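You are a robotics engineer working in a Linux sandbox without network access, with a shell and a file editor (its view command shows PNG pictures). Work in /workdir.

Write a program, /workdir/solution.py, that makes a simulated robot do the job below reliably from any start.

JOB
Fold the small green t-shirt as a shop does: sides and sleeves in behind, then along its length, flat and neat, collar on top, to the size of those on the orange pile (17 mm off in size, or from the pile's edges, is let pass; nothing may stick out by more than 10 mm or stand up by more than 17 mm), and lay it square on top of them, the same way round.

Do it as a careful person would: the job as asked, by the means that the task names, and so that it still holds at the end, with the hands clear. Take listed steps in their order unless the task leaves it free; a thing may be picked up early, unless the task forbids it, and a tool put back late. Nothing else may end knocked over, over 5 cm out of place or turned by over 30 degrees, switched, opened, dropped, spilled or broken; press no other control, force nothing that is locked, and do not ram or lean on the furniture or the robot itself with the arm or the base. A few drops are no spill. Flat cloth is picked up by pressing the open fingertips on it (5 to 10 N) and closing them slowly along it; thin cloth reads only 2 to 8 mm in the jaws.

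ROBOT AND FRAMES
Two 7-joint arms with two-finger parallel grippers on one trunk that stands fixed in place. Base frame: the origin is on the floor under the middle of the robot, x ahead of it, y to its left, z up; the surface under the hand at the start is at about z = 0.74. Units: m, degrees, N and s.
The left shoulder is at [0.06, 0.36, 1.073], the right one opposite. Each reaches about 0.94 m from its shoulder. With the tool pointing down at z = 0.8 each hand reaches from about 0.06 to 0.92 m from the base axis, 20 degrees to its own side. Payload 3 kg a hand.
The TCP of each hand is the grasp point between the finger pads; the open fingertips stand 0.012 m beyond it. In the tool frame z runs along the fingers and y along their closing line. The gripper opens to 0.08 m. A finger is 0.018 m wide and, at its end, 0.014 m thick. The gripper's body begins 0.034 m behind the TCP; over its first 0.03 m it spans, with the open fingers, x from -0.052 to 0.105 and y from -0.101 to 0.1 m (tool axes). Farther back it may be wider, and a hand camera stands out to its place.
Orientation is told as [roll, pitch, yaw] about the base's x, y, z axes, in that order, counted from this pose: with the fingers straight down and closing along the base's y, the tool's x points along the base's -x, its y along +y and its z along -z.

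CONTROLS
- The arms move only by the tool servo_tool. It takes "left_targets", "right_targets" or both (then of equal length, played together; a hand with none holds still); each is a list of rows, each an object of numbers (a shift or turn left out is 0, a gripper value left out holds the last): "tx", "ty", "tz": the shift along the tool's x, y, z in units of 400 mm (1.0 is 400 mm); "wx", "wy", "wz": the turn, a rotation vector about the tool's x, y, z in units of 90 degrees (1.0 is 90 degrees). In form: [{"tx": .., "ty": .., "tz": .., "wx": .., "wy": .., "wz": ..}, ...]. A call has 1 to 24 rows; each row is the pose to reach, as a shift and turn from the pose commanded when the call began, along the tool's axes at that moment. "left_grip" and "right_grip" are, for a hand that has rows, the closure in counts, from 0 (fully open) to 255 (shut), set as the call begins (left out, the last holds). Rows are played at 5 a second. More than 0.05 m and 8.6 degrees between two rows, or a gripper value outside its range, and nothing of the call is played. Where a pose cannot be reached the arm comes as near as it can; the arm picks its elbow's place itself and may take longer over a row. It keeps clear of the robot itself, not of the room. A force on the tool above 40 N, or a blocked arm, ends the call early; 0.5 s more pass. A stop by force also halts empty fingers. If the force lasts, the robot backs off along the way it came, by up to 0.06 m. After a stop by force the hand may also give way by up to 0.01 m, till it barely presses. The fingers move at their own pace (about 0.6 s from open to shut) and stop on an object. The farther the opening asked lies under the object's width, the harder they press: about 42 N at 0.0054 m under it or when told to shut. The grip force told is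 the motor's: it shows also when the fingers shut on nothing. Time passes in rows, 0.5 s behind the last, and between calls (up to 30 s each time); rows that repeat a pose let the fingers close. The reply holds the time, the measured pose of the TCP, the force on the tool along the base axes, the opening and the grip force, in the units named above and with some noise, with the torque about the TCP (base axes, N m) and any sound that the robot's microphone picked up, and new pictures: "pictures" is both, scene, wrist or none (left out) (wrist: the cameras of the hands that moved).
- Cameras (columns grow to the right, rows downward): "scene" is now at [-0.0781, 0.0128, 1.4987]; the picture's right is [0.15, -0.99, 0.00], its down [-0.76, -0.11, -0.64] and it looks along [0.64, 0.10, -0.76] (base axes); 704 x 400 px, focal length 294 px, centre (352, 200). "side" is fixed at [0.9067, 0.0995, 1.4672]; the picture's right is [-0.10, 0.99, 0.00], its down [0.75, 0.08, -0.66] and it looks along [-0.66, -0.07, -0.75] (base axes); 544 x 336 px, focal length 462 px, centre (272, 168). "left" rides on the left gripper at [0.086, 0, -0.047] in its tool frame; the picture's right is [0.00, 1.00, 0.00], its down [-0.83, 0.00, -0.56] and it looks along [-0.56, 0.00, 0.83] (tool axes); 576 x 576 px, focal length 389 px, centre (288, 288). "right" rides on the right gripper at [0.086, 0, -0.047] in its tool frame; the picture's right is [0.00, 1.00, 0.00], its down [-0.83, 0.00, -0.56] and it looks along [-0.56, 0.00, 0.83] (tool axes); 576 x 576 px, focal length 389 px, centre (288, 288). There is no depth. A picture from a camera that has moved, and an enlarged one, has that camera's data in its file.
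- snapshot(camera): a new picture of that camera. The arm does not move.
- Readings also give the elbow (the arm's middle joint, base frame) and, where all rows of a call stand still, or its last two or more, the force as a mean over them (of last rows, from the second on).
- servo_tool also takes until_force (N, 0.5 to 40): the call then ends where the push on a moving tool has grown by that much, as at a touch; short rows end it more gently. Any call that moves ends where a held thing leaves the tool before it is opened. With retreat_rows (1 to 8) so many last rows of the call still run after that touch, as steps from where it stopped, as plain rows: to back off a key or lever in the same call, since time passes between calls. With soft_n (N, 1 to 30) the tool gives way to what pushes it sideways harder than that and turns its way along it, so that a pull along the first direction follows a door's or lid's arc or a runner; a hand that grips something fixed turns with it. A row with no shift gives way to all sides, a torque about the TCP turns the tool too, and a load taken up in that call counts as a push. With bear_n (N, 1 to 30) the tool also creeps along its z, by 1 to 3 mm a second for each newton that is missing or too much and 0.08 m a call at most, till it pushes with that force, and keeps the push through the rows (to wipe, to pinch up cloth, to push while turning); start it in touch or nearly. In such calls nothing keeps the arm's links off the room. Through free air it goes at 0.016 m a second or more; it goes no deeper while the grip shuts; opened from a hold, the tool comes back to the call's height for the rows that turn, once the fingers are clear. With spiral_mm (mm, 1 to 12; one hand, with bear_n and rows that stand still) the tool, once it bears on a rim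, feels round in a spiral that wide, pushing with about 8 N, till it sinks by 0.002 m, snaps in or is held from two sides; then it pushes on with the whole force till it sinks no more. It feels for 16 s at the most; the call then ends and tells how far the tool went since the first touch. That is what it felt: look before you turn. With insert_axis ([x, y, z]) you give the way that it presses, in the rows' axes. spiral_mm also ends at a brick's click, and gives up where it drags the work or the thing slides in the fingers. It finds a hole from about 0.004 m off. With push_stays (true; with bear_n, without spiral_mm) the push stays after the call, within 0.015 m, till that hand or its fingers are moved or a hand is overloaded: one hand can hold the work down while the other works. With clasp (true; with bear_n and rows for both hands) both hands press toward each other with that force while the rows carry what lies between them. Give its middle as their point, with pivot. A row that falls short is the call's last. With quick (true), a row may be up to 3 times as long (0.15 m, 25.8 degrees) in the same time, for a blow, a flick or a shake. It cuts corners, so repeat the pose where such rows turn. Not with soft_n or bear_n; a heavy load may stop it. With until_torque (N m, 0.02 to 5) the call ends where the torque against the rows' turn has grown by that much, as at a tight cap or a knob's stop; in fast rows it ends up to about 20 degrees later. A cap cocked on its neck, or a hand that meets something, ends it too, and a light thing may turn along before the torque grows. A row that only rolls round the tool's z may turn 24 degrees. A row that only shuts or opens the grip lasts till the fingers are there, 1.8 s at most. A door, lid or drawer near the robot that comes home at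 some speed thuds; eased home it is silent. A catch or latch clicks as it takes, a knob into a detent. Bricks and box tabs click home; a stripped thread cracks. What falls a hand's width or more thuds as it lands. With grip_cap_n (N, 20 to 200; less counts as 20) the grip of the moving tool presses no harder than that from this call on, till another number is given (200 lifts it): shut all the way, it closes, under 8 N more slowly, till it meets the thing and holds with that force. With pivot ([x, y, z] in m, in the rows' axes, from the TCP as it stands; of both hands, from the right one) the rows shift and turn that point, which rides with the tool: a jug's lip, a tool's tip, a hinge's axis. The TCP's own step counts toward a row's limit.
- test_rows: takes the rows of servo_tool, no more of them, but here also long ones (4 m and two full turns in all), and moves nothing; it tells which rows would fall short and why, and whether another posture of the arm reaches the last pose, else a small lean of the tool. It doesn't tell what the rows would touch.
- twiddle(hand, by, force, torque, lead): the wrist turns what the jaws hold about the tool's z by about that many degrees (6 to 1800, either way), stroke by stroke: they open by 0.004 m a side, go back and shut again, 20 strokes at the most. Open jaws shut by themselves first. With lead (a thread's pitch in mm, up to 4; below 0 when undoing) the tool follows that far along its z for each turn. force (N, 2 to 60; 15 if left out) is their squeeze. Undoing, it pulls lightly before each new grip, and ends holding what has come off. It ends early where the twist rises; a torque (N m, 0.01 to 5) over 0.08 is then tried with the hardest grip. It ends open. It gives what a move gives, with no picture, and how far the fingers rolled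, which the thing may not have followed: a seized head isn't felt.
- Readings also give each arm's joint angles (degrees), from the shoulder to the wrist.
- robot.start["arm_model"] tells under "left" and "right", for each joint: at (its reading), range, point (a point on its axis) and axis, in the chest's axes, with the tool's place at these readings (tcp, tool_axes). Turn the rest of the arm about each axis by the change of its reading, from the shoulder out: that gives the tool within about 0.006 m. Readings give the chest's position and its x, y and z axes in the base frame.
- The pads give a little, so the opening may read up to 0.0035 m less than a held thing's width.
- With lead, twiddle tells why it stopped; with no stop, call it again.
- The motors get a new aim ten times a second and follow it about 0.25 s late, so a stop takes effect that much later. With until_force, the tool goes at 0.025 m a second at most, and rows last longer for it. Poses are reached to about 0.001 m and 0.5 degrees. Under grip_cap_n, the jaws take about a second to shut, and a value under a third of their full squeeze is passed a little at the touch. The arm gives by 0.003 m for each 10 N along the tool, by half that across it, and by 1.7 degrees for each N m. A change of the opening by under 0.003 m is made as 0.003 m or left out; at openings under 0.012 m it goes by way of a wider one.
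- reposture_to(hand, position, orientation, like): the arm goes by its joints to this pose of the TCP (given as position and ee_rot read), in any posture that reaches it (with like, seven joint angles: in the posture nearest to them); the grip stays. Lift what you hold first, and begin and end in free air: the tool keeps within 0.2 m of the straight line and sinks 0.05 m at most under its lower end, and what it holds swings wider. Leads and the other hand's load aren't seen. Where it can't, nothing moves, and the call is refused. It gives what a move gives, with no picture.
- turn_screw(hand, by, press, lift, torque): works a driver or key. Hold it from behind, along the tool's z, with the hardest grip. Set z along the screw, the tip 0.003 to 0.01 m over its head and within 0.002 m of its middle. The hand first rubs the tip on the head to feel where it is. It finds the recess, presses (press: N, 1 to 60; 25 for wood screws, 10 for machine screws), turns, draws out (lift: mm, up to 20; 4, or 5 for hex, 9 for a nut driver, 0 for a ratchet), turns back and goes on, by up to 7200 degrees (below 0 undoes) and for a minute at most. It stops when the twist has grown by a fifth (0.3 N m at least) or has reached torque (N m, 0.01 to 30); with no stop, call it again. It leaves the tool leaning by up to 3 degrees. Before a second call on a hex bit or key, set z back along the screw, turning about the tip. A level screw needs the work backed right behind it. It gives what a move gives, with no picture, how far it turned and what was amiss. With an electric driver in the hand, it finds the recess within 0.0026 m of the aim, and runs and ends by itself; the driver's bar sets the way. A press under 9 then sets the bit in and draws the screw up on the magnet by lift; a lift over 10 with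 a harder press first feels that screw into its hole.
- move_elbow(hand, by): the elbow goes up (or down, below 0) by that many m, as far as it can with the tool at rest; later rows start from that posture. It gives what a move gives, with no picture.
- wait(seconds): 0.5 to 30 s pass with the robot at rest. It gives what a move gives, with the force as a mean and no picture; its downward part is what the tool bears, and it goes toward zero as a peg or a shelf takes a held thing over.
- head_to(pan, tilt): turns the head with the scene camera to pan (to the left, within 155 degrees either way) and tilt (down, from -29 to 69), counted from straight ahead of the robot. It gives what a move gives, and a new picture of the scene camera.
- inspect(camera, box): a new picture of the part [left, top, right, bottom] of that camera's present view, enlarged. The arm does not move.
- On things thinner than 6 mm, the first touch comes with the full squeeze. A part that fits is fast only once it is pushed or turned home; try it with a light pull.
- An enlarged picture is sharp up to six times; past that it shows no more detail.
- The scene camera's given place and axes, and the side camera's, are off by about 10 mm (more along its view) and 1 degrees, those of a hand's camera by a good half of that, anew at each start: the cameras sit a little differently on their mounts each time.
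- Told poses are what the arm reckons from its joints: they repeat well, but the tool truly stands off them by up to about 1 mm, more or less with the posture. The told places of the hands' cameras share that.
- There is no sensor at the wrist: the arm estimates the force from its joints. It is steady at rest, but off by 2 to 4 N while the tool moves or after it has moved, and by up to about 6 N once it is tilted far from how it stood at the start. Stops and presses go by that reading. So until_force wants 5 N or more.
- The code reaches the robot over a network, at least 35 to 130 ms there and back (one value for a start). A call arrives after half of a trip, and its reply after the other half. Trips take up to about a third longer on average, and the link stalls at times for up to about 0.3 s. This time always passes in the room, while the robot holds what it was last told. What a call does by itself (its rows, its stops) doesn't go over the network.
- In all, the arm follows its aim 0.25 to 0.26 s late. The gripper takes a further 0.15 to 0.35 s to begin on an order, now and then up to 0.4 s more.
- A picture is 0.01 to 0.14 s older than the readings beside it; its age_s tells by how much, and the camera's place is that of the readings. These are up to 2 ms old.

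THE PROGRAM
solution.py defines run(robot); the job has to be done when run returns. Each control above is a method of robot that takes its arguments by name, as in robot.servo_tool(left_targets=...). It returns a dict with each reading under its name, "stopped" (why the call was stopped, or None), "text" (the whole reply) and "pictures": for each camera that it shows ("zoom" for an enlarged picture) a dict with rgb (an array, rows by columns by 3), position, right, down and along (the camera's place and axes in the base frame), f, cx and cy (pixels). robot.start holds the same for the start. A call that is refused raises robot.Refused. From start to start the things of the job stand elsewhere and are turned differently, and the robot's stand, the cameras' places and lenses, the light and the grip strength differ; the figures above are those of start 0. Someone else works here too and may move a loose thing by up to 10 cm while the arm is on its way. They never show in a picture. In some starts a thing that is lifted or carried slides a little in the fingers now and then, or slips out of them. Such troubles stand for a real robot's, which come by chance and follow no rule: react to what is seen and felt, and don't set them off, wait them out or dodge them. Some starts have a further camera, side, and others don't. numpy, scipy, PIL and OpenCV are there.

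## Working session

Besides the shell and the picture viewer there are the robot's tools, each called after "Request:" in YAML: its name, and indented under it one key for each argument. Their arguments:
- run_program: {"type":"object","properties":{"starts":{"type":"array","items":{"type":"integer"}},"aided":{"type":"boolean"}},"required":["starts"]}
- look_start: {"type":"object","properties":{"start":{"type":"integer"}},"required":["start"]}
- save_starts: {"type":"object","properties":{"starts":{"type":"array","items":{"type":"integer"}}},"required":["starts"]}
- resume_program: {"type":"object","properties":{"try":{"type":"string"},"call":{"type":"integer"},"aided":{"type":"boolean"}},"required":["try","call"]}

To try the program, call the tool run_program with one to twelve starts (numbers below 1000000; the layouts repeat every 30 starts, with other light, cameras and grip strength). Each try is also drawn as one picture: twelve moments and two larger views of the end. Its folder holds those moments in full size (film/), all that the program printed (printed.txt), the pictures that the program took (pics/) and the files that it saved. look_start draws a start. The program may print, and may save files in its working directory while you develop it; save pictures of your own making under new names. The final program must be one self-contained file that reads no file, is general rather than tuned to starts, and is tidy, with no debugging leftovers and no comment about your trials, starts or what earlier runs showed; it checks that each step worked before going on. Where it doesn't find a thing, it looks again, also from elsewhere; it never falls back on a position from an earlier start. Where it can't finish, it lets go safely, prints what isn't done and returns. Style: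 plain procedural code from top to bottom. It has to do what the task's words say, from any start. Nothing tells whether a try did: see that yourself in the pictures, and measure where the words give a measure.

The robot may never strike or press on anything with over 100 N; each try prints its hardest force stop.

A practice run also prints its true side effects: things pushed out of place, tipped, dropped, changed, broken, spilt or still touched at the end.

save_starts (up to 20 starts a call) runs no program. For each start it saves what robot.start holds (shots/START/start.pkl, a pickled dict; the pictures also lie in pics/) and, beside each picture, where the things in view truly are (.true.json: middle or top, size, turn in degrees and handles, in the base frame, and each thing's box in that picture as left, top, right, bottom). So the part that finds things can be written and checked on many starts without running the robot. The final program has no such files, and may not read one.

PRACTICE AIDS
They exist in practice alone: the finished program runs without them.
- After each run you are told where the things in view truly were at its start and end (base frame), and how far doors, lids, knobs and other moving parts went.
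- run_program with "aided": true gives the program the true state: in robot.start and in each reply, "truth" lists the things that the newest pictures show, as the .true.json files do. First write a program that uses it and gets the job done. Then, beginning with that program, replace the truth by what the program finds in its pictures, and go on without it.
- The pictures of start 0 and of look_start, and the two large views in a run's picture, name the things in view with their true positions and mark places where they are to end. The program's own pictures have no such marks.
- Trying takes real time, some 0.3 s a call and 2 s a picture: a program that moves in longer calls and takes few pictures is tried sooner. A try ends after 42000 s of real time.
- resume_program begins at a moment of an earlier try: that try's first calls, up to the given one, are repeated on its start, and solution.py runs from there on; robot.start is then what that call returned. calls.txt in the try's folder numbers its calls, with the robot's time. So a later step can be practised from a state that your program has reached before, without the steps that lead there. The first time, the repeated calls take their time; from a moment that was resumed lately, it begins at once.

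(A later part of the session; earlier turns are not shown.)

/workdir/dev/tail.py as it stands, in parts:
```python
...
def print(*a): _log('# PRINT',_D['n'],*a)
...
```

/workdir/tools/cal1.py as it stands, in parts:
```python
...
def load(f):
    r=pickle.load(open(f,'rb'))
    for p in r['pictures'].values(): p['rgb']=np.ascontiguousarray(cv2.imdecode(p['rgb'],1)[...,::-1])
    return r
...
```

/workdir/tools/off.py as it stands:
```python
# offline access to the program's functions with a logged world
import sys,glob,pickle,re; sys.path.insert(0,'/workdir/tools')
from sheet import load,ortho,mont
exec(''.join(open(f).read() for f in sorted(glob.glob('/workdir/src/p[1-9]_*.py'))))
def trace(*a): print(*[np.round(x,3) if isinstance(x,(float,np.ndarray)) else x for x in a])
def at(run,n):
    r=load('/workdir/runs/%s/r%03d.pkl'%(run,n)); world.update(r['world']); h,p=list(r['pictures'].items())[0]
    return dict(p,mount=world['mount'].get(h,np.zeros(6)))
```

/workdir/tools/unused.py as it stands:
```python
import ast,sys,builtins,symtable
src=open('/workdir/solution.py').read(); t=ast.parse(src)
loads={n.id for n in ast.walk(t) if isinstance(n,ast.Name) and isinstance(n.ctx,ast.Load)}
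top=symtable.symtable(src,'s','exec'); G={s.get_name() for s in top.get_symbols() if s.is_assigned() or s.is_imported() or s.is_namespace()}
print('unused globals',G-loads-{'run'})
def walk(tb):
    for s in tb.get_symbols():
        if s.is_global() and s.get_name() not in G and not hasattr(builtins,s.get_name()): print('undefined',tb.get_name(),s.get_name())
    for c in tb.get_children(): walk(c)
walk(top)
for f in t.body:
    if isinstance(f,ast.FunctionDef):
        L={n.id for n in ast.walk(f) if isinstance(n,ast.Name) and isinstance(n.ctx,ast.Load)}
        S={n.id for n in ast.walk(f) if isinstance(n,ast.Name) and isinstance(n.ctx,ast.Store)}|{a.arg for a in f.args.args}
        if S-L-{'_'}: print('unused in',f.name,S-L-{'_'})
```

```bash
cd /workdir && cat src/p5*.py src/p6*.py
```

```text
# ---------------------------------------------------------------- taking hold of cloth and putting it down

def pinch_pose(hand, place, way, yaw_wanted, scoop=0.0, lean_wanted=0, floor=TABLE):
    """The pose that pinches at a place, closing as nearly along a way as the arm's reach allows, and what that costs."""
    best, least = None, np.inf
    for twist in sorted(range(-90, 91, 15), key=abs):
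        for yaw in heading(way) + twist + np.array([-450, -270, -90, 90, 270]):
            for lean in sorted(range(-40, 41, 4), key=abs):
                cost = abs(twist) + abs(lean - lean_wanted) + 0.1 * abs(yaw - yaw_wanted)
                if cost < least and -195 < yaw * SIDE[hand] < 45:
                    pose = make_pose(place, floor + 0.016, yaw, lean * toward(yaw) - scoop * toward(heading(way) + twist))
                    if reaches(hand, pose) and reaches(hand, shifted(pose, up=0.06)) and headroom(pose) > 0.005:
                        best, least = pose, cost
    return best, least


def pinch(poses, opening, least_width, floor=TABLE):
    """Presses the open fingertips on the cloth and shuts them; each hand has to get least_width of it."""
    if any(pose is None for pose in poses.values()):
        raise Setback("the cloth lies out of reach")
    onto_table = max(0, *(table_edge(pose[1]) + 0.008 + opening / 2 * abs(toward(pose[3])[1]) - pose[0] for pose in poses.values()))
    at_height = lambda z: {hand: shifted(pose, (onto_table, 0), z - pose[2]) for hand, pose in poses.items()}
    try:
        if any(holds(hand) for hand in HANDS if hand not in poses):
            move(at_height(floor + 0.14), step=0.08, turn=18, opening=opening, quick=True)
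            move(at_height(floor + 0.07))
        else:
            travel(at_height(floor + 0.07), opening)
        move(at_height(TABLE + 0.02), step=0.01, until_force=10)
        stay(poses, hold=2, bear_n=7)
        stay(poses, opening=0, bear_n=7)
        if not all(holds(hand) for hand in poses):
            stay(poses, hold=3, bear_n=7)
    except Setback as setback:
        raise Missed(setback)
    widths = [world["reading"][hand + "_grip_width"] for hand in poses]
    trace("pinch", widths)
    if min(widths) < least_width:
        stay(poses, opening=opening)
        move({hand: shifted(pose_of(hand), up=0.07) for hand in poses})
        raise Missed("the fingers caught too little cloth")


def holds(hand):
    return 0.001 < world["reading"][hand + "_grip_width"] < 0.015


def carry(paths, step=0.045, **options):
    move({hand: [leaned(hand, pose) for pose in path] for hand, path in paths.items()}, step=step, **options)
    if not all(holds(hand) for hand in paths):
        raise Setback("the cloth slipped out of the fingers")


def shed(hands):
    """Tips the open hands to both sides over the work place, so that cloth hooked on a finger pad slides off."""
    park([hand for hand in HANDS if hand not in hands])
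    over = {hand: make_pose(work_line() + [0.1, 0.08 * len(hands) * SIDE[hand]], TABLE + 0.2, 0) for hand in hands}
    move({hand: [leaned(hand, shifted(pose_of(hand), up=0.1)), leaned(hand, over[hand])] for hand in hands})
    for lean in (-70, 0, 70, 0):
        with suppress(FellShort):
            move({hand: [leaned(hand, over[hand] + [0, 0, up, 0, 0, lean]) for up in (0, 0.07, 0)] for hand in hands},
                 step=0.08, turn=18, opening=0.08, quick=True)


def let_go(hands, wipe, opening=0.02):
    """Opens the fingers a little, wipes them off the cloth, which leaves the pinched spot flat, and feels that they are empty."""
    stay(hands, opening=opening)
    for part in (1.0, 0.5, 0.0):
        wiped = {hand: leaned(hand, shifted(pose_of(hand), part * np.array(wipe))) if part else pose_of(hand) for hand in hands}
        if all(headroom(pose) > 0.004 for pose in wiped.values()):
            break
    try:
        move({hand: [pose, leaned(hand, shifted(pose, up=0.085))] for hand, pose in wiped.items()}, step=0.03)
    except FellShort:
        return park()
    stay(hands, opening=0)
    if hooked := [hand for hand in hands if holds(hand)]:
        shed(hooked)
        raise Setback("the cloth caught on a finger")


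def splay(span):
    """How far hands that work this close together lean their wrists apart."""
    return np.clip(200 * (0.2 - span), 0, 16)


def pinch_pair(spots, opening, least_width, scoop=0.0):
    """Pinches two spots, each a place and a closing way, with the hands side by side."""
    spots = sorted(spots, key=lambda spot: -spot[0][1])
    line = spots[0][0] - spots[1][0]
    pinch({hand: pinch_pose(hand, *spot, heading(line) - 90 - 90 * SIDE[hand], scoop, splay(np.linalg.norm(line)))[0]
           for hand, spot in zip(HANDS, spots)}, opening, least_width)
    return pair_grasp()


def pair_grasp():
    """How the two hands hold the cloth: their middle, span, the way they face and their yaws counted from that."""
    left, right = pose_of("left"), pose_of("right")
    facing = heading(left - right) - 90
    return {"middle": (left + right)[:2] / 2, "span": np.linalg.norm((left - right)[:2]), "facing": facing,
            "left": left[3] - facing, "right": right[3] - facing}


def carry_pair(grasp, waypoints, **options):
    """Carries with both hands through waypoints, each the hands' middle, their height and the way they face."""
    paths = {hand: [] for hand in HANDS}
    for middle, z, facing in waypoints:
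        for hand in HANDS:
            outward = SIDE[hand] * toward(facing + 90)
            paths[hand].append(make_pose(middle + grasp["span"] / 2 * outward, z, facing + grasp[hand], -splay(grasp["span"]) * outward))
    carry(paths, **options)


def pull_taut(grasp, waypoint, most):
    """Moves the hands apart till the cloth between them pulls, and gives the grasp as it then is."""
    carry_pair(dict(grasp, span=grasp["span"] + most), [waypoint], step=0.005, until_force=5)
    taut = pair_grasp()
    trace("span", grasp["span"], taut["span"])
    return dict(grasp, middle=taut["middle"], facing=taut["facing"], span=grasp["span"] + 0.9 * (taut["span"] - grasp["span"]) - 0.003)


def laying_path(end, way, length, drag, floor, facing, last=0.019):
    """Waypoints that bring hanging cloth down along a way so that it lies straight, with the hands at end."""
    return [(end - back * way, floor + up, facing) for back, up in (
        (length + drag, length + 0.04), (length + drag - 0.01, length - 0.02), (0.095, last + 0.04), (0.035, last + 0.006), (0, last))]


def put_down_and_clear():
    """Lowers whatever is still held onto the table, lets it go and parks the hands."""
    holding = [hand for hand in HANDS if holds(hand)]
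    try:
        if holding and max(pose_of(hand)[2] for hand in holding) > TABLE + 0.06:
            park([hand for hand in HANDS if hand not in holding])
            shift = work_middle() - np.mean([pose_of(hand)[:2] for hand in holding], axis=0)
            move({hand: [leaned(hand, make_pose(pose_of(hand)[:2] + shift, z, pose_of(hand)[3]))
                         for z in (max(pose_of(hand)[2], TABLE + 0.15), TABLE + 0.07)] for hand in holding})
        if holding:
            let_go(holding, (0, 0), 0.04)
    except Setback as setback:
        print(f"While putting the shirt down: {setback}.")
    for clearing in (lambda: stay(HANDS, opening=0.04), park):
        try:
            clearing()
        except Setback as setback:
            print(f"While clearing the hands: {setback}.")


# ---------------------------------------------------------------- spreading the shirt out

def farthest(y, reach):
    """How far ahead the right hand gets at y, within that reach of its shoulder."""
    return SHOULDER["right"][0] + np.sqrt(max(reach ** 2 - (y - SHOULDER["right"][1]) ** 2, 0.1))


def work_line():
    """Where the spread shirt's hem is to lie: near the robot, with room for a finger before it and the sleeves clear of the pile."""
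    y = np.clip(pile_corners(world["pile"])[:, 1].max() + SLEEVE_ROOM, 0.05, 0.19)
    return np.array([max(0.42, table_edge(y) + np.interp(table_edge(y), (0.45, 0.5), (0.045, 0.025))), y])


def work_middle():
    return work_line() + [0.17, 0]


def lift_to(grasp, waypoint):
    place, z, _ = waypoint
    carry_pair(grasp, [(grasp["middle"], max(TABLE + 0.1, pose_of("left")[2]), grasp["facing"]),
                       ((grasp["middle"] + place) / 2, z + 0.03, 0), (place, z + 0.01, 0), waypoint], hold=2)


def lay_toward_robot(grasp, length, drag, far_x, wipe, swing=False):
    """Lays what hangs from both hands out towards the robot, from no farther than far_x; a swing lands its end farther out."""
    end, way = work_line() + [0.03, 0], np.array([-1.0, 0])
    path = laying_path(end, way, min(length, far_x - end[0]), drag, TABLE, 0)
    far = path[0][0]
    if swing:
        carry_pair(grasp, [(far + 0.3 * way, TABLE + length + 0.04, 0)], hold=2)
        carry_pair(grasp, [(far, TABLE + length + 0.03, 0), (far, TABLE + length - 0.1, 0)], step=0.14, turn=24, quick=True)
        carry_pair(grasp, path[2:])
    else:
        lift_to(grasp, (far, TABLE + length + 0.03, 0))
        carry_pair(grasp, [(far, TABLE + length - 0.01, 0)] + path[1:])
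    let_go(HANDS, wipe * way)


def shake_out(shirt, choice):
    """Hangs the shirt from one tip, takes its lowest end with the other hand and lays it down stretched between them."""
    spokes = shirt["points"] - shirt["middle"]
    length = np.linalg.norm(spokes, axis=1)
    tips = np.flatnonzero(length == np.max([np.roll(length, k) for k in range(-20, 21)], axis=0))
    tips = sorted(tips, key=lambda tip: 0.3 * spokes[tip, 1] - length[tip])
    poses = [pinch_pose("right", shirt["points"][tip] - 0.014 * unit(spokes[tip]), unit(spokes[tip]), 0)[0] for tip in tips
             if shirt["points"][tip, 0] > table_edge(shirt["points"][tip, 1]) + 0.02]
    poses = [pose for pose in poses if pose is not None]
    if not poses:
        return take_to_middle(shirt)
    hold_by_tip_and_tail(poses[choice % len(poses)])


def take_to_middle(shirt):
    """Lifts the shirt by its nearest spot that lies well on the table or on the pile, and puts it down at the work place."""
    depth = cv2.distanceTransform(shirt["mask"].astype(np.uint8), cv2.DIST_L2, 5) * CELL
    spots = MAP_ORIGIN + np.argwhere(depth > min(0.03, 0.8 * depth.max())) * CELL
    outside = outside_pile(spots)
    awkward = ((outside > -0.04) & (outside < 0.05)) | (spots[:, 0] < table_edge(spots[:, 1]) + 0.03)
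    best = (np.linalg.norm(spots - work_line(), axis=1) + awkward).argmin()
    floor = TABLE + PILE_HEIGHT * (outside[best] < 0)
    poses = {hand: pinch_pose(hand, spots[best], toward(90), 0, floor=floor)[0] for hand in HANDS}
    hand = "right" if poses["left"] is None or spots[best, 1] < -0.2 else "left"
    pinch({hand: poses[hand]}, 0.04, 0.001, floor)
    yaw = pose_of(hand)[3]
    carry({hand: [shifted(pose_of(hand), up=0.33)] + [make_pose(work_middle(), TABLE + up, yaw) for up in (0.4, 0.07)]})
    let_go([hand], (0, 0), 0.05)


def hold_by_tip_and_tail(tip):
    pinch({"right": tip}, 0.04, 0.001)
    x, y = work_line() + [0.12, 0]
    y = min(y + 0.12, np.sqrt(0.8 ** 2 - (x - 0.06) ** 2) - 0.36)
    carry({"right": [shifted(pose_of("right"), up=0.1)] + [make_pose((x, y + aside), TABLE + up, 0) for aside, up in (
        (-0.15, 0.3), (0, 0.53), (-0.03, 0.40), (-0.37, 0.21))]})
    move({"left": viewpoint("left", (x, y - 0.06), 0.36)}, step=0.08, turn=18, quick=True)
    tail = shirt_in(photograph("left"), TABLE + 0.008)
    if not tail:
        raise Setback("the hanging end of the shirt is not to be seen")
    end = tail["points"][tail["points"][:, 1].argmax()]
    if np.linalg.norm(end - pose_of("right")[:2]) < 0.24:
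        raise Setback("the shirt still hangs in a bundle")
    way = unit(end - tail["points"][np.linalg.norm(tail["points"] - end, axis=1) < 0.05].mean(axis=0))
    trace("tail", end, way)
    pinch({"left": pinch_pose("left", end - 0.012 * way, way, 0)[0]}, 0.04, 0.001)
    grasp = dict(pair_grasp(), span=0.36)
    grasp["right"] = 0.0
    carry_pair(grasp, [(work_middle(), TABLE + 0.36, 0)])
    grasp = pull_taut(grasp, (work_middle(), TABLE + 0.36, 0), 0.18)
    lay_toward_robot(grasp, 0.31, 0.05, farthest(work_line()[1] - 0.15, 0.765) + 0.07, 0.02)


def hold_by_shoulders(shirt, frame):
    """Hangs the shirt from above its side seams and trails its hem over the table, which lays the hem flat."""
    spots = []
    for side in (1, -1):
        way = unit(0.5 * side * frame["u"] - frame["v"])
        place = on_shirt(frame, 0.148 * side, 0.066)
        spots.append((place + (edge_from(shirt, place, way) - 0.014) * way, way))
    grasp = pinch_pair(spots, 0.04, 0.0019)
    grasp["span"] += 0.008
    y = work_line()[1]
    end = np.array([max(0.335 + y / 3, table_edge(y) - 0.06), y])
    path = [(end + [back, 0], TABLE + up, 0) for back, up in ((0.46, 0.385), (0.37, 0.335), (0.07, 0.06), (0, 0.025))]
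    back = table_edge(y) + 0.06 - end[0]
    if back > 0:
        path += [(end + [back / 2, 0], TABLE + 0.03 + back / 3, 0), (end + [back, 0], TABLE + 0.035, 0)]
    lift_to(grasp, path[0])
    carry_pair(grasp, path[1:])
    let_go(HANDS, (-0.015, 0))


def hem_corner(shirt, frame, side, half_width=HALF_WIDTH):
    """The seen corner of the hem on one side."""
    inside = on_shirt(frame, side * (half_width - 0.022), LENGTH - 0.022)
    return inside + sum(way * edge_from(shirt, inside, way) for way in (side * frame["u"], frame["v"]))


def hold_by_hem(shirt, frame):
    """Hangs the shirt from the corners of its hem and lays it out with the hem towards the robot."""
    spots = [(hem_corner(shirt, frame, side) - 0.015 * side * frame["u"] - 0.014 * frame["v"], frame["v"]) for side in (1, -1)]
    grasp = pinch_pair(spots, 0.04, 0.0017, scoop=3)
    above = (work_middle(), TABLE + 0.43, 0)
    lift_to(grasp, above)
    far_x = farthest(work_line()[1] - 0.15, 0.912) - 0.045
    lay_toward_robot(pull_taut(grasp, above, 0.03), 0.40, 0.045, far_x, 0.04, swing=far_x < work_line()[0] + 0.385)


def side_paths(places, trails, outward):
    """For each hand its pinch on a side of the shirt and its way after it.

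    The hand at the hem leans back to pass under the other arm, and if need be towards its own side as well.
    """
    plans = []
    for hands, far_yaw, near_tilt in product((HANDS, HANDS[::-1]), (0, 180), (0, 18)):
        paths, cost = {}, far_yaw / 20
        for hand, place, trail, yaw, lean, tilt in zip(hands, places, trails, (far_yaw, 0), (0, 20), (0, near_tilt)):
            pose, strain = pinch_pose(hand, place, outward, -yaw * SIDE[hand], lean_wanted=lean)
            if pose is not None:
                paths[hand] = [pose] + [leaned(hand, make_pose(*step, pose[3], pose[4:] - [0, tilt * SIDE[hand]])) for step in trail]
                cost += strain + 0.7 * np.linalg.norm((paths[hand][-1] - pose)[4:])
        if len(paths) == 2 and min(headroom(pose) for path in paths.values() for pose in path) > 0.004:
            gap = min(gap_between(dict(zip(paths, poses))) for poses in zip(*paths.values()))
            plans.append((cost + 1000 * max(0, -gap), paths))
    plans = [paths for _, paths in sorted(plans, key=lambda plan: plan[0])]
    if not plans:
        raise Setback("a side of the shirt lies out of reach")
    approach = lambda hand, pose: [leaned(hand, shifted(pose, (0, 0.12 * SIDE[hand]), 0.13)), shifted(pose, up=0.06)]
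    return next((paths for paths in plans if all_in_reach({hand: approach(hand, path[0]) + path for hand, path in paths.items()})), plans[0])


def carry_side(places, trails, outward):
    """Pinches a side of the shirt at two places, takes them along their trails and lets go."""
    park()
    paths = side_paths(places, trails, outward)
    pinch({hand: path[0] for hand, path in paths.items()}, 0.04, 0.0015)
    with suppress(FellShort):                               # the next look tells whether it went far enough
        carry({hand: path[1:] for hand, path in paths.items()}, step=0.035)
    let_go(HANDS, -0.035 * outward)


def turn_over(shirt, frame):
    """Lifts the flat shirt by its right side, or by its left one if it lies far out, and lays it down as one turns a page."""
    side, across = (1, 0.15) if frame["collar"][0] > 0.93 else (-1, 0.31)
    way = -side * frame["u"]
    places = [on_shirt(frame, 0.14 * side, np.clip(frame["collar"][0] - 0.73, 0.11, 0.2) if side < 0 else 0.13),
              hem_corner(shirt, frame, side) + 0.016 * (way - frame["v"])]
    trails = [[(place, TABLE + 0.1), (place, TABLE + 0.42)]
              + [step[:2] for step in laying_path(place + across * way, way, 0.31, 0.02, TABLE, 0, last=0.026)] for place in places]
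    carry_side(places, trails, -way)


def sleeve_reach(shirt, frame, side):
    return np.max(side * (shirt["points"] - frame["collar"]) @ frame["u"])


def sleeve_stroke(hand, frame):
    """The first and last pose of a stroke along the sleeve on the hand's side, so high that only raised cloth is met."""
    way, cuff = SIDE[hand] * frame["u"] + frame["v"] / 3, on_shirt(frame, 0.255 * SIDE[hand], 0.157)
    for length in (0.14, 0.12, 0.1):
        first = pinch_pose(hand, cuff - length * way, left_of(way), -90 * SIDE[hand])[0]
        if first is not None:
            stroke = np.array([first, leaned(hand, make_pose(cuff, first[2], first[3]))])
            stroke[:, 2] = TOUCH + 0.007 + 0.0001 * np.linalg.norm(stroke[:, 4:], axis=1)
            if min(headroom(pose) for pose in np.linspace(*stroke, 10)) > 0.003:
                return stroke
    return None


def brush_sleeve(frame, side):
    """Holds the shirt down with one hand and strokes a sleeve outward with the other."""
    hand, other = HANDS[::side]
    holder = pinch_pose(other, on_shirt(frame, -0.09 * side, 0.17), frame["v"], 90 * side)[0]
    stroke = sleeve_stroke(hand, frame)
    if holder is None or stroke is None:
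        raise Missed("a sleeve lies out of reach")
    travel({hand: shifted(stroke[0], up=0.06), other: shifted(holder, up=0.06)}, 0.03)
    move({other: shifted(holder, up=0.004)}, step=0.01, until_force=10)
    stay([other], hold=2, bear_n=7, push_stays=True)
    move({hand: stroke}, step=0.015)
    move({name: shifted(pose_of(name), up=0.06) for name in HANDS}, step=0.03)


def spread_out():
    """Works the shirt open till it lies flat and face down with its hem towards the robot."""
    last, shakes, turns, hem_holds, misses, brushed_at = None, 0, 0, 0, 0, {}
    for _ in range(24):
        shirt = find_shirt(work_middle() + [0.04, 0])
        body, hem, top = read_outline(shirt)
        body["u"] = body["u"] * np.sign(body["u"][1])
        straight = body["v"][0] < -0.95 and np.linalg.norm(on_shirt(body, 0, LENGTH) - work_line()) < 0.06
        face_up = straight and shirt["front_up"] and body["score"] > 0.75
        face_down = straight and not shirt["front_up"] and body["score"] > 0.9 - 0.02 * hem_holds
        hem_shows = hem["score"] > (0.72 if last == "shoulders" and hem["v"][0] > 0.9 else 0.8)
        sleeves = {side: sleeve_reach(shirt, body, side) for side in (1, -1)}
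        # A cuff that is tucked under does not yield to brushing; it ends up inside the fold.
        brushed_at = {side: reach for side, reach in brushed_at.items() if sleeves[side] < 0.228}
        to_brush = [side for side in sleeves if brushed_at.get(side, 0) + 0.025 < sleeves[side] < 0.228]
        trace("look", last, body["score"], hem["score"], top["score"], shirt["front_up"], shirt["area"], list(sleeves.values()))
        try:
            if face_up and turns < 2:
                last, turns, hem_holds, brushed_at = "side", turns + 1, 0, {}
                turn_over(shirt, body)
            elif face_down and to_brush and last != "side":
                last, brushed_at[to_brush[0]] = "brush", sleeves[to_brush[0]]
                brush_sleeve(body, to_brush[0])
            elif face_down and min(sleeves.values()) > 0.175:
                return
            elif hem_shows and not face_up and hem_holds < 4 and (last != "hem" or body["score"] > 0.7):
                last, hem_holds = "hem", hem_holds + 1
                hold_by_hem(shirt, hem)
            elif top["score"] > 0.75 and not face_up and last != "shoulders":
                last, hem_holds, brushed_at = "shoulders", 0, {}
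                hold_by_shoulders(shirt, top)
            else:
                last, shakes, turns, hem_holds, brushed_at = "ends", shakes + 1, 0, 0, {}
                shake_out(shirt, (shakes - 1) // 2)
        except Setback as setback:
            print(f"Spreading the shirt: {setback}.")
            if isinstance(setback, Missed):
                misses += 1
                last = None if misses % 3 else last
            put_down_and_clear()
    raise Setback("the shirt would not lie flat")
```

```bash
cd /workdir && cat src/p7*.py src/p8*.py src/p9*.py
```

```text
# ---------------------------------------------------------------- folding

def insist(amount, fault, kind=0):
    """Gives up this attempt if a fault, of a kind as in FAULTS, is greater than is allowed now."""
    if amount > world["allowed"][kind]:
        raise Setback(f"the shirt {fault} by {1000 * amount:.0f} mm")


def arc(start, end, end_z, height):
    """Places and heights on the arc that turns cloth over from start to end."""
    return [(start + (end - start) * (1 - np.cos(angle)) / 2, TOUCH + 0.005 + (end_z - TOUCH - 0.005) * angle / np.pi + height * np.sin(angle))
            for angle in np.linspace(0, np.pi, 9)[1:]]


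def read_face_down(folded_side=0):
    """The spread shirt's outline and its axes, with u towards the robot's left."""
    shirt = find_shirt(work_line() + [0.21, 0])
    u, v = shirt_model()[0].T
    frame = fit_outline(shirt, 1.0 * ((np.abs(u) < 0.135) | (v > 0.2)) * (u * folded_side < 0.07))
    if frame["score"] < 0.6 or frame["v"][0] > -0.85:
        raise Setback("the shirt no longer lies straight")
    return shirt, dict(frame, u=frame["u"] * np.sign(frame["u"][1]))


def sleeve_tip(shirt, frame, side):
    """The place (u, v) to pinch a sleeve."""
    outward = side * frame["u"]
    across, along = (shirt["points"] - frame["collar"]) @ outward, (shirt["points"] - frame["collar"]) @ frame["v"]
    sleeve = (along > 0.095) & (along < 0.15) & (across > 0.12)
    if not sleeve.any():
        raise Setback("a sleeve is not where it was expected")
    v = np.clip(along[sleeve][across[sleeve].argmax()] + 0.012, 0.108, 0.135)
    return 0.2 + edge_from(shirt, on_shirt(frame, 0.2 * side, v), outward, reach=0.08) - 0.014, v


def landing_place(frame, side, pinched, u, v):
    """Where a pinch is taken to: (u, v), or nearer the hem if neither hand can take it there."""
    for lower in np.arange(0, 0.06, 0.005):
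        end = on_shirt(frame, side * (u + 0.15 * lower), v + lower)
        if any(np.linalg.norm(end - shoulder[:2]) < 0.845 and np.linalg.norm(pinched - shoulder[:2]) < 0.86 for shoulder in SHOULDER.values()):
            break
    return end


def fold_side(side, other_done):
    """Takes the sleeve's end and the hem's corner of one side (+1 is the left) and folds that side onto the back."""
    shirt, frame = read_face_down(-side * other_done)
    outward, width = side * frame["u"], world["pile"]["size"][1] - WIDTH_GAIN
    corner = hem_corner(shirt, frame, side) - frame["collar"]
    takes = [(*sleeve_tip(shirt, frame, side), width, SLEEVE_ALLOWANCE[other_done], TOUCH + 0.016 + 0.004 * other_done),
             (corner @ outward - 0.014, corner @ frame["v"] - 0.018, width - TAPER, HEM_ALLOWANCE, TOUCH + 0.011)]
    places, trails = [], []
    for u, v, wanted, allowance, z in takes:
        line = wanted / 2
        if other_done:
            line = min(line + 0.009, wanted - edge_from(shirt, on_shirt(frame, 0, min(v, LENGTH - 0.04)), -outward, reach=0.15))
        places.append(on_shirt(frame, side * u, v))
        end = landing_place(frame, side, places[-1], 2 * line - u + allowance, v)
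        trails.append(arc(places[-1], end, z, 0.42 * np.linalg.norm(end - places[-1])))
        trace("fold", side, u, v, line)
    carry_side(places, trails, outward)


def side_line(patch, start, way, outward, distances):
    """A straight line through the outline beside a run of places: a point on it and its way."""
    places = [start + distance * way for distance in distances]
    edge = np.array([place + outward * edge_from(patch, place, outward, reach=0.16) for place in places])
    line = cv2.fitLine(edge.astype(np.float32), cv2.DIST_L2, 0, 0.01, 0.01).ravel().astype(float)
    return line[2:], line[:2] * np.sign(line[:2] @ way)


def read_strip():
    """Measures the shirt with both sides folded in: its outline, its axes and its width at the hem."""
    strip = find_shirt(work_line() + [0.21, 0], TABLE + 0.008)
    down = np.linalg.eigh(np.cov(np.argwhere(strip["mask"]).T))[1][:, 1]
    down *= -np.sign(down[0])
    aside = -left_of(down)
    along = (strip["points"] - strip["middle"]) @ down
    collar = strip["middle"] + along.min() * down
    edges = np.array([[edge_from(strip, collar + v * down, side * aside, reach=0.16) for side in (1, -1)] for v in (0.07, 0.13, 0.22, 0.3, 0.39)])
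    widths = edges.sum(axis=1)
    trace("strip", widths, np.ptp(along), down)
    insist(abs(widths[:3].max() + WIDTH_GAIN - world["pile"]["size"][1]) - 0.003, "is off the pile's width with its sides folded in")
    return strip, {"collar": collar, "u": aside, "v": down}, widths[-1]


def fold_length():
    """Takes the hem's two corners, pulls the shoulders into reach and lays the corners on them."""
    strip, frame, hem_width = read_strip()
    corners = [hem_corner(strip, frame, side, hem_width / 2) for side in (1, -1)]
    middle = np.mean(corners, axis=0)
    spots = [(corner + unit(middle - corner) * min(0.014, np.linalg.norm(middle - corner) - 0.056) - 0.016 * frame["v"], frame["v"])
             for corner in corners]
    grasp = pinch_pair(spots, 0.052, 0.002, scoop=8)
    hem = (grasp["middle"] - frame["collar"]) @ frame["v"]
    pull = max(0.012, frame["collar"][0] - farthest(frame["collar"][1] - 0.07, 0.85)) * frame["v"]
    end = on_shirt(frame, -STRIP_SWAY, 2 * world["pile"]["size"][0] - hem + LENGTH_ALLOWANCE) + pull
    path = [(grasp["middle"] + pull, TOUCH + 0.02)] + arc(grasp["middle"] + pull, end, TOUCH + 0.026, 0.14)[1:]
    facings = np.interp(range(len(path)), (1, len(path) - 1), (grasp["facing"], heading(-frame["v"])))
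    carry_pair(grasp, [(*step, facing) for step, facing in zip(path, facings)], step=0.04)
    let_go(HANDS, -0.035 * frame["v"])
    return frame["collar"] + pull + 0.11 * frame["v"], -frame["v"]


def read_packet(guess, way, floor=TABLE):
    """Measures the folded shirt whose collar points about that way: middle, way, size and the two corners of its fold."""
    patch = find_shirt(guess, floor + 0.012, 0.44)
    box = cv2.boxPoints(cv2.minAreaRect((patch["points"] * 1000).astype(np.float32))) / 1000
    way = max((unit(box[k] - box[k - 1]) for k in range(4)), key=lambda side: side @ way)
    aside = left_of(way)
    fold, fold_way = side_line(patch, patch["middle"], aside, -way, np.arange(-0.06, 0.061, 0.015))
    sides = [side_line(patch, fold, way, side * aside, np.arange(0.025, 0.11, 0.015)) for side in (1, -1)]
    corners = [fold + fold_way * ((place - fold) @ left_of(run)) / (fold_way @ left_of(run)) for place, run in sides]
    size = np.ptp(patch["points"] @ np.array([way, aside]).T, axis=0)
    trace("packet", box.mean(axis=0), heading(way), size, corners)
    return dict(patch, middle=box.mean(axis=0), way=way, size=size, corners=corners)


def turn_packet(packet):
    """Presses the open fingers on the packet and slides it round till its collar points the other way from the pile's."""
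    turn = wrap(180 * (world["pile"]["way"][0] > 0) - heading(packet["way"]), -90)
    y = max(work_line()[1], np.clip(world["pile"]["middle"][0] - 0.64, 0.11, 0.15))
    goal = np.array([max(0.5, table_edge(y) + 0.125), y])
    if abs(turn) < 20:
        return packet
    start = make_pose(packet["middle"] - 0.01 * packet["way"], TABLE + 0.08, heading(packet["way"]))
    travel({"left": start})
    move({"left": shifted(start, up=-0.055)}, step=0.01, until_force=8)
    stay(["left"], hold=3, bear_n=6)
    move({"left": make_pose(goal, pose_of("left")[2], start[3] + 1.04 * turn)}, turn=7, bear_n=6)
    move({"left": shifted(pose_of("left"), up=0.08)}, step=0.03)
    return read_packet(goal, toward(heading(packet["way"]) + turn))


# ---------------------------------------------------------------- the pile

def in_pile_axes(pile, places):
    return (places - pile["middle"]) @ np.array([pile["way"], left_of(pile["way"])]).T


def outside_pile(places):
    return (np.abs(in_pile_axes(world["pile"], places)) - world["pile"]["size"] / 2).max(axis=1)


def pile_corners(pile):
    return pile["middle"] + np.array([[1, 1], [1, -1], [-1, -1], [-1, 1]]) * pile["size"] / 2 @ np.array([pile["way"], left_of(pile["way"])])


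def pile_in(picture, covered):
    """The pile's middle, size (length, width) and the way its collar points: the collar's end has the sloping corners."""
    colours = colour_map(picture, TABLE + PILE_HEIGHT + (0.008 if covered else -0.006))
    patch = biggest_patch(colours["orange"] | covered * (colours["green"] | colours["yellow"]), colours["seen"])
    if not patch or not 0.02 < patch["area"] < 0.075:
        return None
    box = cv2.boxPoints(cv2.minAreaRect((patch["points"] * 1000).astype(np.float32))) / 1000
    middle, way = box.mean(axis=0), unit(max(box[1] - box[0], box[2] - box[1], key=np.linalg.norm))
    bare = np.linalg.norm(box[:, None] - patch["points"], axis=2).min(axis=1)
    if (world["pile"]["way"] if world["pile"] else (bare - bare.mean()) @ box) @ way < 0:
        way = -way
    size = np.ptp(box @ np.array([way, left_of(way)]).T, axis=0) + 2 * PILE_RIM
    trace("pile", middle, heading(way), size, bare, patch["whole"])
    return {"middle": middle, "way": way, "size": world["pile"]["size"] if world["pile"] else size, "whole": patch["whole"]}


def find_pile(covered=False):
    guess = world["pile"]["middle"] if world["pile"] else (0.62, -0.33)
    world["pile"] = search("orange pile", lambda picture: pile_in(picture, covered), guess, 0.5)
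    return world["pile"]


def pushed(pile, side, turn, length):
    """Where a push on one side (its inward way in degrees from the collar's) takes the pile, step by step."""
    steps, middle = [pile], pile["middle"]
    for part in np.arange(0.5, 6) / 6:
        middle = middle + length / 6 * toward(heading(pile["way"]) + side + part * turn)
        steps.append(dict(pile, middle=middle, way=toward(heading(pile["way"]) + (part + 1 / 12) * turn)))
    return steps


def pushing_pose(hand, pile, side, gap=0.0):
    """Both fingertips at one side of the pile, the hand leaning back from it.

    At arm's length the hand stands a little nearer its shoulder, tilts that way and leans back less.
    """
    inward = toward(heading(pile["way"]) + side)
    half = pile["size"][int(side % 180 != 0)] / 2
    pose = make_pose(pile["middle"] - (half + 0.011 + gap) * inward, TOUCH + 0.005, wrap(heading(inward) + 180, -25 * SIDE[hand]), 30 * inward)
    arm = wrist_of(hand, pose) - SHOULDER[hand]
    away = np.sign(arm[:2] @ left_of(inward)) * left_of(inward)
    stretched = np.interp(np.linalg.norm(arm) - WRIST_FAR, (0.008, 0.048), (0, 1))
    return pose + stretched * np.r_[-0.012 * away, 0.003, 0, 5 * away - 9.5 * inward]


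def can_push(hand, steps, side):
    path = [pushing_pose(hand, steps[0], side, 0.025)] + [pushing_pose(hand, step, side) for step in steps]
    return np.ptp([pose[3] for pose in path]) < 90 and all(reaches(hand, pose, 0.011) for pose in path)


def plan_push(pile, cost, undoable):
    """The hand, the side and the steps of the push that lowers the cost most; if undoable, one that can be pushed back."""
    most_bend = 180 if undoable else 240
    plans = [(side, pushed(pile, side, bend * length, length), 0.05 * length + 0.00002 * abs(bend) + 0.02 * (side % 180 == 0))
             for side in (90, -90, 0, 180) for bend in np.arange(-most_bend, most_bend + 1, 20) for length in np.arange(0.02, 0.36, 0.01)]
    for side, steps, _ in sorted(plans, key=lambda plan: cost(plan[1][-1]) + plan[2]):
        if cost(steps[-1]) > cost(pile) - 0.005:
            continue
        from_edge = [(corners[:, 0] - table_edge(corners[:, 1])).min() for corners in map(pile_corners, steps)]
        hands = [hand for hand in HANDS[::-1] if min(from_edge) > min(0.005, from_edge[0] - 0.003) and can_push(hand, steps, side)]
        if hands and (not undoable or all(any(can_push(hand, [step], side + 180) for hand in HANDS) for step in steps[3:])):
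            return hands[0], side, steps
    return None


def push(hand, side, steps, covered):
    """Sets the open fingers beside the pile, unless a last look shows that it has been moved, and pushes."""
    start, path = pushing_pose(hand, steps[0], side, 0.025), [pushing_pose(hand, step, side) for step in steps]
    travel({hand: leaned(hand, shifted(start, up=0.22))})
    again = pile_in(photograph(hand), covered)
    if again and again["whole"] and np.linalg.norm(again["middle"] - steps[0]["middle"]) > 0.025:
        return
    move({hand: shifted(start, up=0.08)})
    if not move({hand: start}, step=0.01, until_force=10)["stopped"]:
        world.update(touched=True, pile=None)
        try:
            move({hand: path}, step=0.012, turn=3)
        except Setback as setback:
            print(f"While sliding the pile: {setback}.")
        world["pile"] = min(steps, key=lambda step: np.linalg.norm((pushing_pose(hand, step, side) - pose_of(hand))[:2]))
    back = shifted(pose_of(hand), -0.03 * unit(pose_of(hand)[4:]))
    move({hand: [back, shifted(back, up=0.1)]}, step=0.02)


def slide_pile(cost, good_enough, covered, undoable):
    """Pushes the pile along the table till its cost is small enough."""
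    for pushes in range(7):
        expected = world["pile"]
        pile = find_pile(covered)
        if not world["touched"] and np.linalg.norm(pile["middle"] - expected["middle"]) > 0.025:
            world["home"] = pile
        plan = cost(pile) > good_enough and pushes < 6 and plan_push(pile, cost, undoable)
        if not plan:
            return cost(pile)
        trace("push", *plan[:2], plan[2][-1]["middle"], heading(plan[2][-1]["way"]), cost(plan[2][-1]))
        push(*plan, covered)


def fetching_cost(pile, packet):
    """How far the pile lies out of the left hand's reach, or too close to the packet."""
    corners = pile_corners(pile)
    far_left = np.linalg.norm(corners[0 if pile["way"][0] > 0 else 2] - SHOULDER["left"][:2])
    return max(0, far_left - 0.84) + 2 * max(0, corners[:, 1].max() + 0.07 - packet["points"][:, 1].min())


def returning_cost(pile):
    """How far the pile is from its place; too near the robot counts less than too far, where no finger gets behind it."""
    home = world["home"]
    return np.linalg.norm([*(pile["middle"] - home["middle"] + [0.007, 0]), 0.0016 * wrap(heading(pile["way"]) - heading(home["way"]))])


def fetch_pile(packet):
    if slide_pile(lambda pile: fetching_cost(pile, packet), 0.025, False, True) > 0.065:
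        raise Setback("the pile would not slide into both hands' reach")


def return_pile(covered):
    """Slides the pile back and tells whether it is in its place."""
    slide_pile(returning_cost, 0.022, covered, False)
    pile, home = world["pile"], world["home"]
    return np.linalg.norm(pile["middle"] - home["middle"]) < 0.05 and pile["way"] @ home["way"] > np.cos(np.radians(30))


def lay_on_pile(packet, pile):
    """Takes the face-down packet by the corners of its fold and lays it on the pile, which turns it front up."""
    middle = np.mean(packet["corners"], axis=0)
    spots = [(corner + 0.015 * unit(middle - corner) + 0.014 * packet["way"], -packet["way"]) for corner in packet["corners"]]
    grasp = pinch_pair(spots, 0.045, 0.004)
    world["touched"] = True
    top, length = TABLE + PILE_HEIGHT, pile["size"][0]
    facing = wrap(heading(pile["way"]) * 2) / 2
    end = pile["middle"] - ((packet["size"][0] + LENGTH_GAIN) / 2 - RELEASE_INSET) * pile["way"]
    path = laying_path(end, -pile["way"], length - 0.023, 0.005, top, facing, last=0.03)
    carry_pair(grasp, [(grasp["middle"] + 0.03 * packet["way"], TABLE + 0.12, grasp["facing"]),
                       (grasp["middle"] + 0.1 * packet["way"], top + length + 0.03, grasp["facing"])], step=0.035)
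    grasp["span"] += 0.004
    carry_pair(grasp, [(path[0][0], top + length + 0.03, facing)], step=0.035, hold=4)
    carry_pair(grasp, path[1:], step=0.025)
    let_go(HANDS, -0.04 * pile["way"], 0.03)


# ---------------------------------------------------------------- checking the laid shirt

def misfit(shirt, pile):
    """How far a folded shirt is off the pile's size or edges."""
    points = in_pile_axes(pile, shirt["points"])
    ends = np.array([-points.min(axis=0), points.max(axis=0)]) - pile["size"] / 2
    trace("ends", ends.T, ends.sum(axis=0))
    return max(np.abs(ends).max(), np.abs(ends.sum(axis=0)).max())


def sticking_out(shirt):
    """How far lower layers show at the sides: the front's edge draws a dark groove on them."""
    depths, picture = np.arange(0.001, 0.026, 0.0005), shirt["picture"]
    along, across = in_pile_axes(shirt, shirt["points"]).T
    outward = np.outer(np.sign(across), left_of(shirt["way"]))
    pixels = to_pixels(picture, shirt["points"][:, None] - depths[:, None] * outward[:, None], shirt["z"])
    grey = map_coordinates(np.log(picture["rgb"].sum(axis=2) + 10.0), [pixels[..., 1], pixels[..., 0]], order=1)
    grey = gaussian_filter1d(gaussian_filter1d(grey, 1.5, axis=0, mode="wrap"), 1.5, axis=1)
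    groove = grey_closing(grey, (1, 15), mode="nearest") - grey
    shows = (groove.max(axis=1) > 0.11) & (along > -0.09) & (along < 0.07)
    return median_filter((depths[groove.argmax(axis=1)] + HIDDEN_STRIP) * shows, 5, mode="wrap").max()


def height_map(pile):
    """Places on the laid shirt and their heights over the pile, from matching the weave in two pictures taken side by side."""
    pictures = [look_down("right", pile["middle"] + [0, aside], PILE_HEIGHT + 0.32) for aside in (0.05, -0.05)]
    along, across = np.meshgrid(np.arange(-0.08, 0.09, CELL), np.arange(-0.07, 0.07, CELL))
    places = pile["middle"] + along[..., None] * pile["way"] + across[..., None] * left_of(pile["way"])
    greys = [np.log(picture["rgb"].sum(axis=2, dtype=np.float32) + 20) for picture in pictures]
    weaves = [blur(grey, 0.8) - blur(grey, 5) for grey in greys]
    heights, likeness = np.arange(0.005, 0.07, 0.0005), []
    for z in TABLE + PILE_HEIGHT + heights:
        one, two = (cv2.remap(weave, to_pixels(picture, places, z).astype(np.float32), None, cv2.INTER_LINEAR)
                    for weave, picture in zip(weaves, pictures))
        likeness.append(blur(one * two, 7) / np.sqrt(blur(one * one, 7) * blur(two * two, 7) + 1e-12))
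    best = np.max(likeness, axis=0)
    neckline = (along > 0.062) & (np.abs(across) < 0.035)   # its edge runs from one viewpoint to the other and gives no depth
    sure = (best >= min(0.5, np.percentile(best, 70))) & ~neckline
    return places[sure], heights[np.argmax(likeness, axis=0)][sure]


def pat(places, way):
    poses = [pose for place in places if (pose := pinch_pose("right", place, way, 0, floor=TABLE + PILE_HEIGHT)[0]) is not None]
    if poses:
        travel({"right": shifted(poses[0], up=0.07)}, 0.03)
    for pose, following in zip(poses, poses[1:] + poses[-1:]):
        move({"right": shifted(pose, up=0.012)}, step=0.01, until_force=10)
        stay(["right"], hold=4, bear_n=14)
        move({"right": [shifted(pose, up=0.055), shifted(following, up=0.055)]})


def flatten(pile):
    """Pats the laid shirt where its sleeves lie inside, then wherever it is highest; gives how far it still stands up."""
    places = [pile["middle"] + 0.045 * (pile["way"] + side * left_of(pile["way"])) for side in (-1, 0, 1)]
    for _ in range(3):
        pat(places, pile["way"])
        spots, heights = height_map(pile)
        highest = np.argsort(heights)[-len(heights) // 100]
        trace("top", heights[highest], np.median(heights), in_pile_axes(pile, spots[highest]))
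        if heights[highest] < PILE_HEIGHT / 2 + AIMS[2]:
            break
        places = [spots[highest]]
    return heights[highest] - np.median(heights)


def shirt_on(pile):
    shirt = read_packet(pile["middle"], pile["way"], TABLE + PILE_HEIGHT)
    trace("beside", shirt["orange_beside"])
    if not shirt["front_up"] or shirt["orange_beside"] > 0.003 or np.linalg.norm(shirt["middle"] - pile["middle"]) > 0.05:
        raise Setback("the shirt does not cover the pile front up")
    return shirt


def finish_on(pile):
    """Flattens the shirt on the pile and gives the size of each of the FAULTS."""
    shirt_on(pile)
    standing_up = flatten(pile)
    shirt = shirt_on(pile)
    faults = [misfit(shirt, pile), sticking_out(shirt), standing_up]
    trace("laid", faults)
    return faults


# ---------------------------------------------------------------- the job

def persist(step, *arguments):
    """Does a step, and does it again from a new look where the fingers missed the cloth."""
    for _ in range(2):
        try:
            return step(*arguments)
        except Missed as missed:
            print(f"Trying again: {missed}.")
            put_down_and_clear()
    return step(*arguments)


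def clear_the_pile():
    """Takes the shirt away if it lies on the pile, and brings the pile to its place."""
    for _ in range(3):
        shirt = find_shirt(work_middle())
        if outside_pile(MAP_ORIGIN + np.argwhere(shirt["mask"]) * CELL).min() > 0:
            return return_pile(covered=False)
        take_to_middle(shirt)
    raise Setback("the shirt would not come off the pile")


def fold_and_lay():
    """One attempt, from however the shirt lies; gives the faults that it has on the pile."""
    spread_out()
    persist(fold_side, 1, False)
    persist(fold_side, -1, True)
    packet = read_packet(*persist(fold_length))
    insist(np.abs(packet["size"] + [LENGTH_GAIN, WIDTH_GAIN / 2] - world["pile"]["size"]).max() - 0.005, "is folded off the pile's size")
    packet = turn_packet(packet)
    fetch_pile(packet)
    persist(lambda: lay_on_pile(read_packet(packet["middle"], packet["way"]), world["pile"]))
    faults = finish_on(world["pile"])
    for kind, amount in enumerate(faults):
        insist(amount, FAULTS[kind], kind)
    return faults


def run(robot):
    world.update(robot=robot, reading=robot.start, pile=None, touched=False, yaw=dict.fromkeys(HANDS, 0.0),
                 mount={hand: np.zeros(6) for hand in HANDS})
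    try:
        find_table_edge()
        for hand in HANDS:
            calibrate(hand)
        world["home"] = find_pile()
    except Setback as setback:
        print(f"Not done: {setback}.")
        return put_down_and_clear()

    faults = None
    for attempt, allowed in enumerate([*np.linspace(AIMS, LIMITS, ATTEMPTS - 1), np.full(3, np.inf)]):
        world["allowed"] = allowed
        try:
            if attempt:
                persist(clear_the_pile)
            faults = fold_and_lay()
            break
        except Setback as setback:
            print(f"This attempt is given up: {setback}.")
            put_down_and_clear()

    try:
        if faults is None:
            print("Not done: the shirt is not folded and on the pile.")
            clear_the_pile()
        else:
            for fault, amount, limit in zip(FAULTS, faults, LIMITS):
                verdict = "Not done well" if amount > limit else "Within the limit"
                print(f"{verdict}: the shirt {fault} by {1000 * amount:.0f} mm.")
            if not return_pile(covered=True):
                print("Not done well: the pile would not slide back to its place.")
            shirt_on(world["pile"])
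    except Setback as setback:
        print(f"Not done: {setback}.")
    put_down_and_clear()
```

```bash
cd /workdir && ls tools view/*.pkl | head -100 && cat final.sh && cat tools/laidset.py && python - <<'E'
import pickle
S=pickle.load(open('view/pileset.pkl','rb'))
print(len(S)); s=S[0]; print(s.keys() if isinstance(s,dict) else [type(x) for x in s])
E
```

```text
view/cache_035_start1020.pkl
view/cache_035_start1021.pkl
view/cache_035_start1022.pkl
view/cache_035_start1023.pkl
view/cache_035_start1024.pkl
view/cache_035_start1025.pkl
view/cache_035_start1026.pkl
view/cache_035_start1027.pkl
view/cache_035_start1028.pkl
view/cache_035_start1029.pkl
view/cache_035_start1030.pkl
view/cache_035_start1031.pkl
view/cache_036_start1032.pkl
view/cache_036_start1033.pkl
view/cache_036_start1034.pkl
view/cache_036_start1035.pkl
view/cache_036_start1036.pkl
view/cache_036_start1037.pkl
view/cache_036_start1038.pkl
view/cache_036_start1039.pkl
view/cache_036_start1040.pkl
view/cache_036_start1041.pkl
view/cache_036_start1042.pkl
view/cache_036_start1043.pkl
view/laidset.pkl
view/layset.pkl
view/pileset.pkl

tools:
alllaid.py
at.sh
att.py
brief.py
brush.py
cal1.py
cuff.py
drift.py
dry.py
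ed.py
ends.txt
fetchsim.py
first.py
flats.py
g.py
hemq.py
ik.py
laid.py
laidset.py
layseq.py
layset.py
lenfold.py
lenfold2.py
lg.py
looks.py
mc.py
mont.py
off.py
pair.py
peek.py
pileset.py
pushes.py
raw.py
res.py
second.py
seq.py
sheet.py
skew.py
stages.py
stereo.py
stereo2.py
stereo3.py
tops.py
unused.py
verify.py
widths.py
#!/bin/bash
cd /workdir; cat src/p[1-9]_*.py | grep -v -E '^\s*trace\(' > solution.py; python tools/unused.py; python -c "import ast;ast.parse(open('solution.py').read())"; grep -n -i -E 'trace|truth|debug|open\(|start[0-9]|layout|trial' solution.py; wc solution.py; md5sum solution.py; date
# collects all laid views (dev runs 024+ and final-build runs) into one pickle of shirts
__name__='x'; exec(open('/workdir/tools/verify.py').read())
items=[]
def add(name,p):
    s=shirt_in(p,0.794)
    if not s or not s['front_up'] or s['area']>0.055: return
    box=cv2.boxPoints(cv2.minAreaRect((s["points"]*1000).astype(np.float32)))/1000
    s['way']=max((unit(box[k]-box[k-1]) for k in range(4)),key=lambda v:v[0]); s['middle']=box.mean(0); del s['mask']; items.append((name,s))
for d in sorted(glob.glob('/workdir/runs/0[23]*_start*')):
    run=d.split('/')[-1]
    if int(run[:3])<24: continue
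    if os.path.exists(d+'/log.txt'):
        for n in re.findall(r'^# (\d+) laid',open(d+'/log.txt').read(),re.M):
            try: add(run[1:3]+'_'+run[9:]+':'+n,at(run,int(n)))
            except Exception as e: print(run,n,repr(e))
    elif os.path.exists('/workdir/view/cache_%s.pkl'%run):
        for L in {L['stages'][0][0]['n']:L for L in pickle.load(open('/workdir/view/cache_%s.pkl'%run,'rb'))[::-1]}.values():
            world.update(L['world']); add(run[9:]+':%d'%L['laid']['n'],L['laid'])
pickle.dump(items,open('/workdir/view/laidset.pkl','wb')); print(len(items))
116
[<class 'str'>, <class 'dict'>, <class 'numpy.ndarray'>, <class 'dict'>]
```

```bash
cd /workdir && cat tools/pileset.py; cat tools/verify.py; cat tools/lg.py | head -60
```

```text
__name__='x'; exec(open('/workdir/tools/verify.py').read())
items=[]
for d in sorted(glob.glob('/workdir/runs/0[234]*_start*')):
    run=d.split('/')[-1]
    if int(run[:3])<24: continue
    try:
        if os.path.exists(d+'/log.txt'):
            log=open(d+'/log.txt').read(); i=min(k for k in (log.find(' look '),log.find('slide_pile'),len(log)) if k>0)
            if 'survey' not in log[:i]: continue
            p=at(run,int(re.findall(r'^# (\d+) pile',log[:i],re.M)[-1]))
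        else:
            fs=survey(run); k=0
            while 'right' in fs[k+1]: k+=1
            p=mounted(fs[k])
        t=[t for t in json.load(open('/workdir/shots/%d/pics/000_scene.true.json'%(int(run[9:])%30)))['things'] if 'orange' in t['name']]; t=max(t,key=lambda t:t['centre'][2])
        items.append((run,p,world['edge'],dict(middle=np.array(t['centre'][:2]),way=toward(t['yaw']+90))))
    except Exception as e: print(run,repr(e))
pickle.dump(items,open('/workdir/view/pileset.pkl','wb')); print(len(items))
# verify.py out prefix [cols width]: last view of each final-build try against the true place of the top orange shirt
import json,os
exec(open('/workdir/tools/off.py').read())
def trace(*a): pass
def pic(f):
    p={k:(np.array(v) if isinstance(v,list) else v) for k,v in json.load(open(f[:-4]+'.json')).items()}; p['rgb']=np.ascontiguousarray(cv2.imread(f)[...,::-1]); p['hand']=f.split('_')[-1][:-4]; p['n']=int(os.path.basename(f).split('_')[0]); return p
def files(run): return sorted([f for f in glob.glob('/workdir/runs/%s/pics/*.png'%run) if '/000_' not in f],key=lambda f:int(os.path.basename(f).split('_')[0]))
def survey(run):
    global view_edge
    fs=files(run); world.update(pile=None,mount={h:np.zeros(6) for h in HANDS})
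    view_edge=lambda hand,*a: dict(pic(fs.pop(0)),mount=world['mount'][hand])
    find_table_edge()
    for h in HANDS: calibrate(h)
    return fs
def mounted(f): p=pic(f); return dict(p,mount=world['mount'][p['hand']])
def topview(p,mid,way,z,half=0.15,n=600):
    g=np.linspace(half,-half,n); P=mid+g[:,None,None]*way+g[None,:,None]*left_of(way)
    im=cv2.remap(p['rgb'],to_pixels(p,P,z).astype(np.float32),None,cv2.INTER_CUBIC)[...,::-1]
    return np.ascontiguousarray(np.clip(im*(225/max(np.percentile(im,85),50)),0,255).astype(np.uint8))
if __name__=='__main__':
    ims=[];lab=[]
    for l in open('/workdir/tools/ends.txt'):
        run,x,y,a=l.split()
        if not re.match(sys.argv[2],run): continue
        fs=survey(run); seen=pile_in(mounted(fs[0]),False)
        true=dict(middle=np.array([float(x),float(y)]),way=toward(float(a)+90),size=np.array([0.229,0.189]))
        p=mounted(fs[-1]); s=shirt_in(p,0.794); q=in_pile_axes(true,s['points'])
        e=(np.array([-q.min(0),q.max(0)])-true['size']/2)*1e3
        ang=cv2.minAreaRect((q*1e3).astype(np.float32))[2]; ang=(ang+45)%90-45
        print(run,'size',(np.ptp(q,axis=0)*1e3).round(),'fold/collar',e[:,0].round(),'right/left',e[:,1].round(),'turn %.0f'%ang,'pile seen',(seen['size']*1e3).round() if seen else None)
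        im=topview(p,true['middle'],true['way'],0.794); h=(true['size']/2/0.3*600).astype(int)
        cv2.rectangle(im,(300-h[1],300-h[0]),(300+h[1],300+h[0]),(255,0,255),1); ims.append(im); lab.append(run[9:])
    cv2.imwrite(sys.argv[1],mont(ims,int(sys.argv[3]),int(sys.argv[4]),lab))
import sys,re
for l in open(sys.argv[1]):
    if l.startswith('    q '): continue
    if l.startswith('    truth'):
        if len(sys.argv)>2: print('   ',re.sub(r"['{} ]",'',l[9:]).strip())
        continue
    l=re.sub(r'wall=\d+ ','',l).replace('stop=None ','').replace(', ',',')
    l=re.sub(r'(\d\.\d{3})\d(?=[,\]])',r'\1',l); l=re.sub(r'(\d+)\.\d(?=[,\]])',r'\1',l)
    print(l.rstrip()[:200])
```

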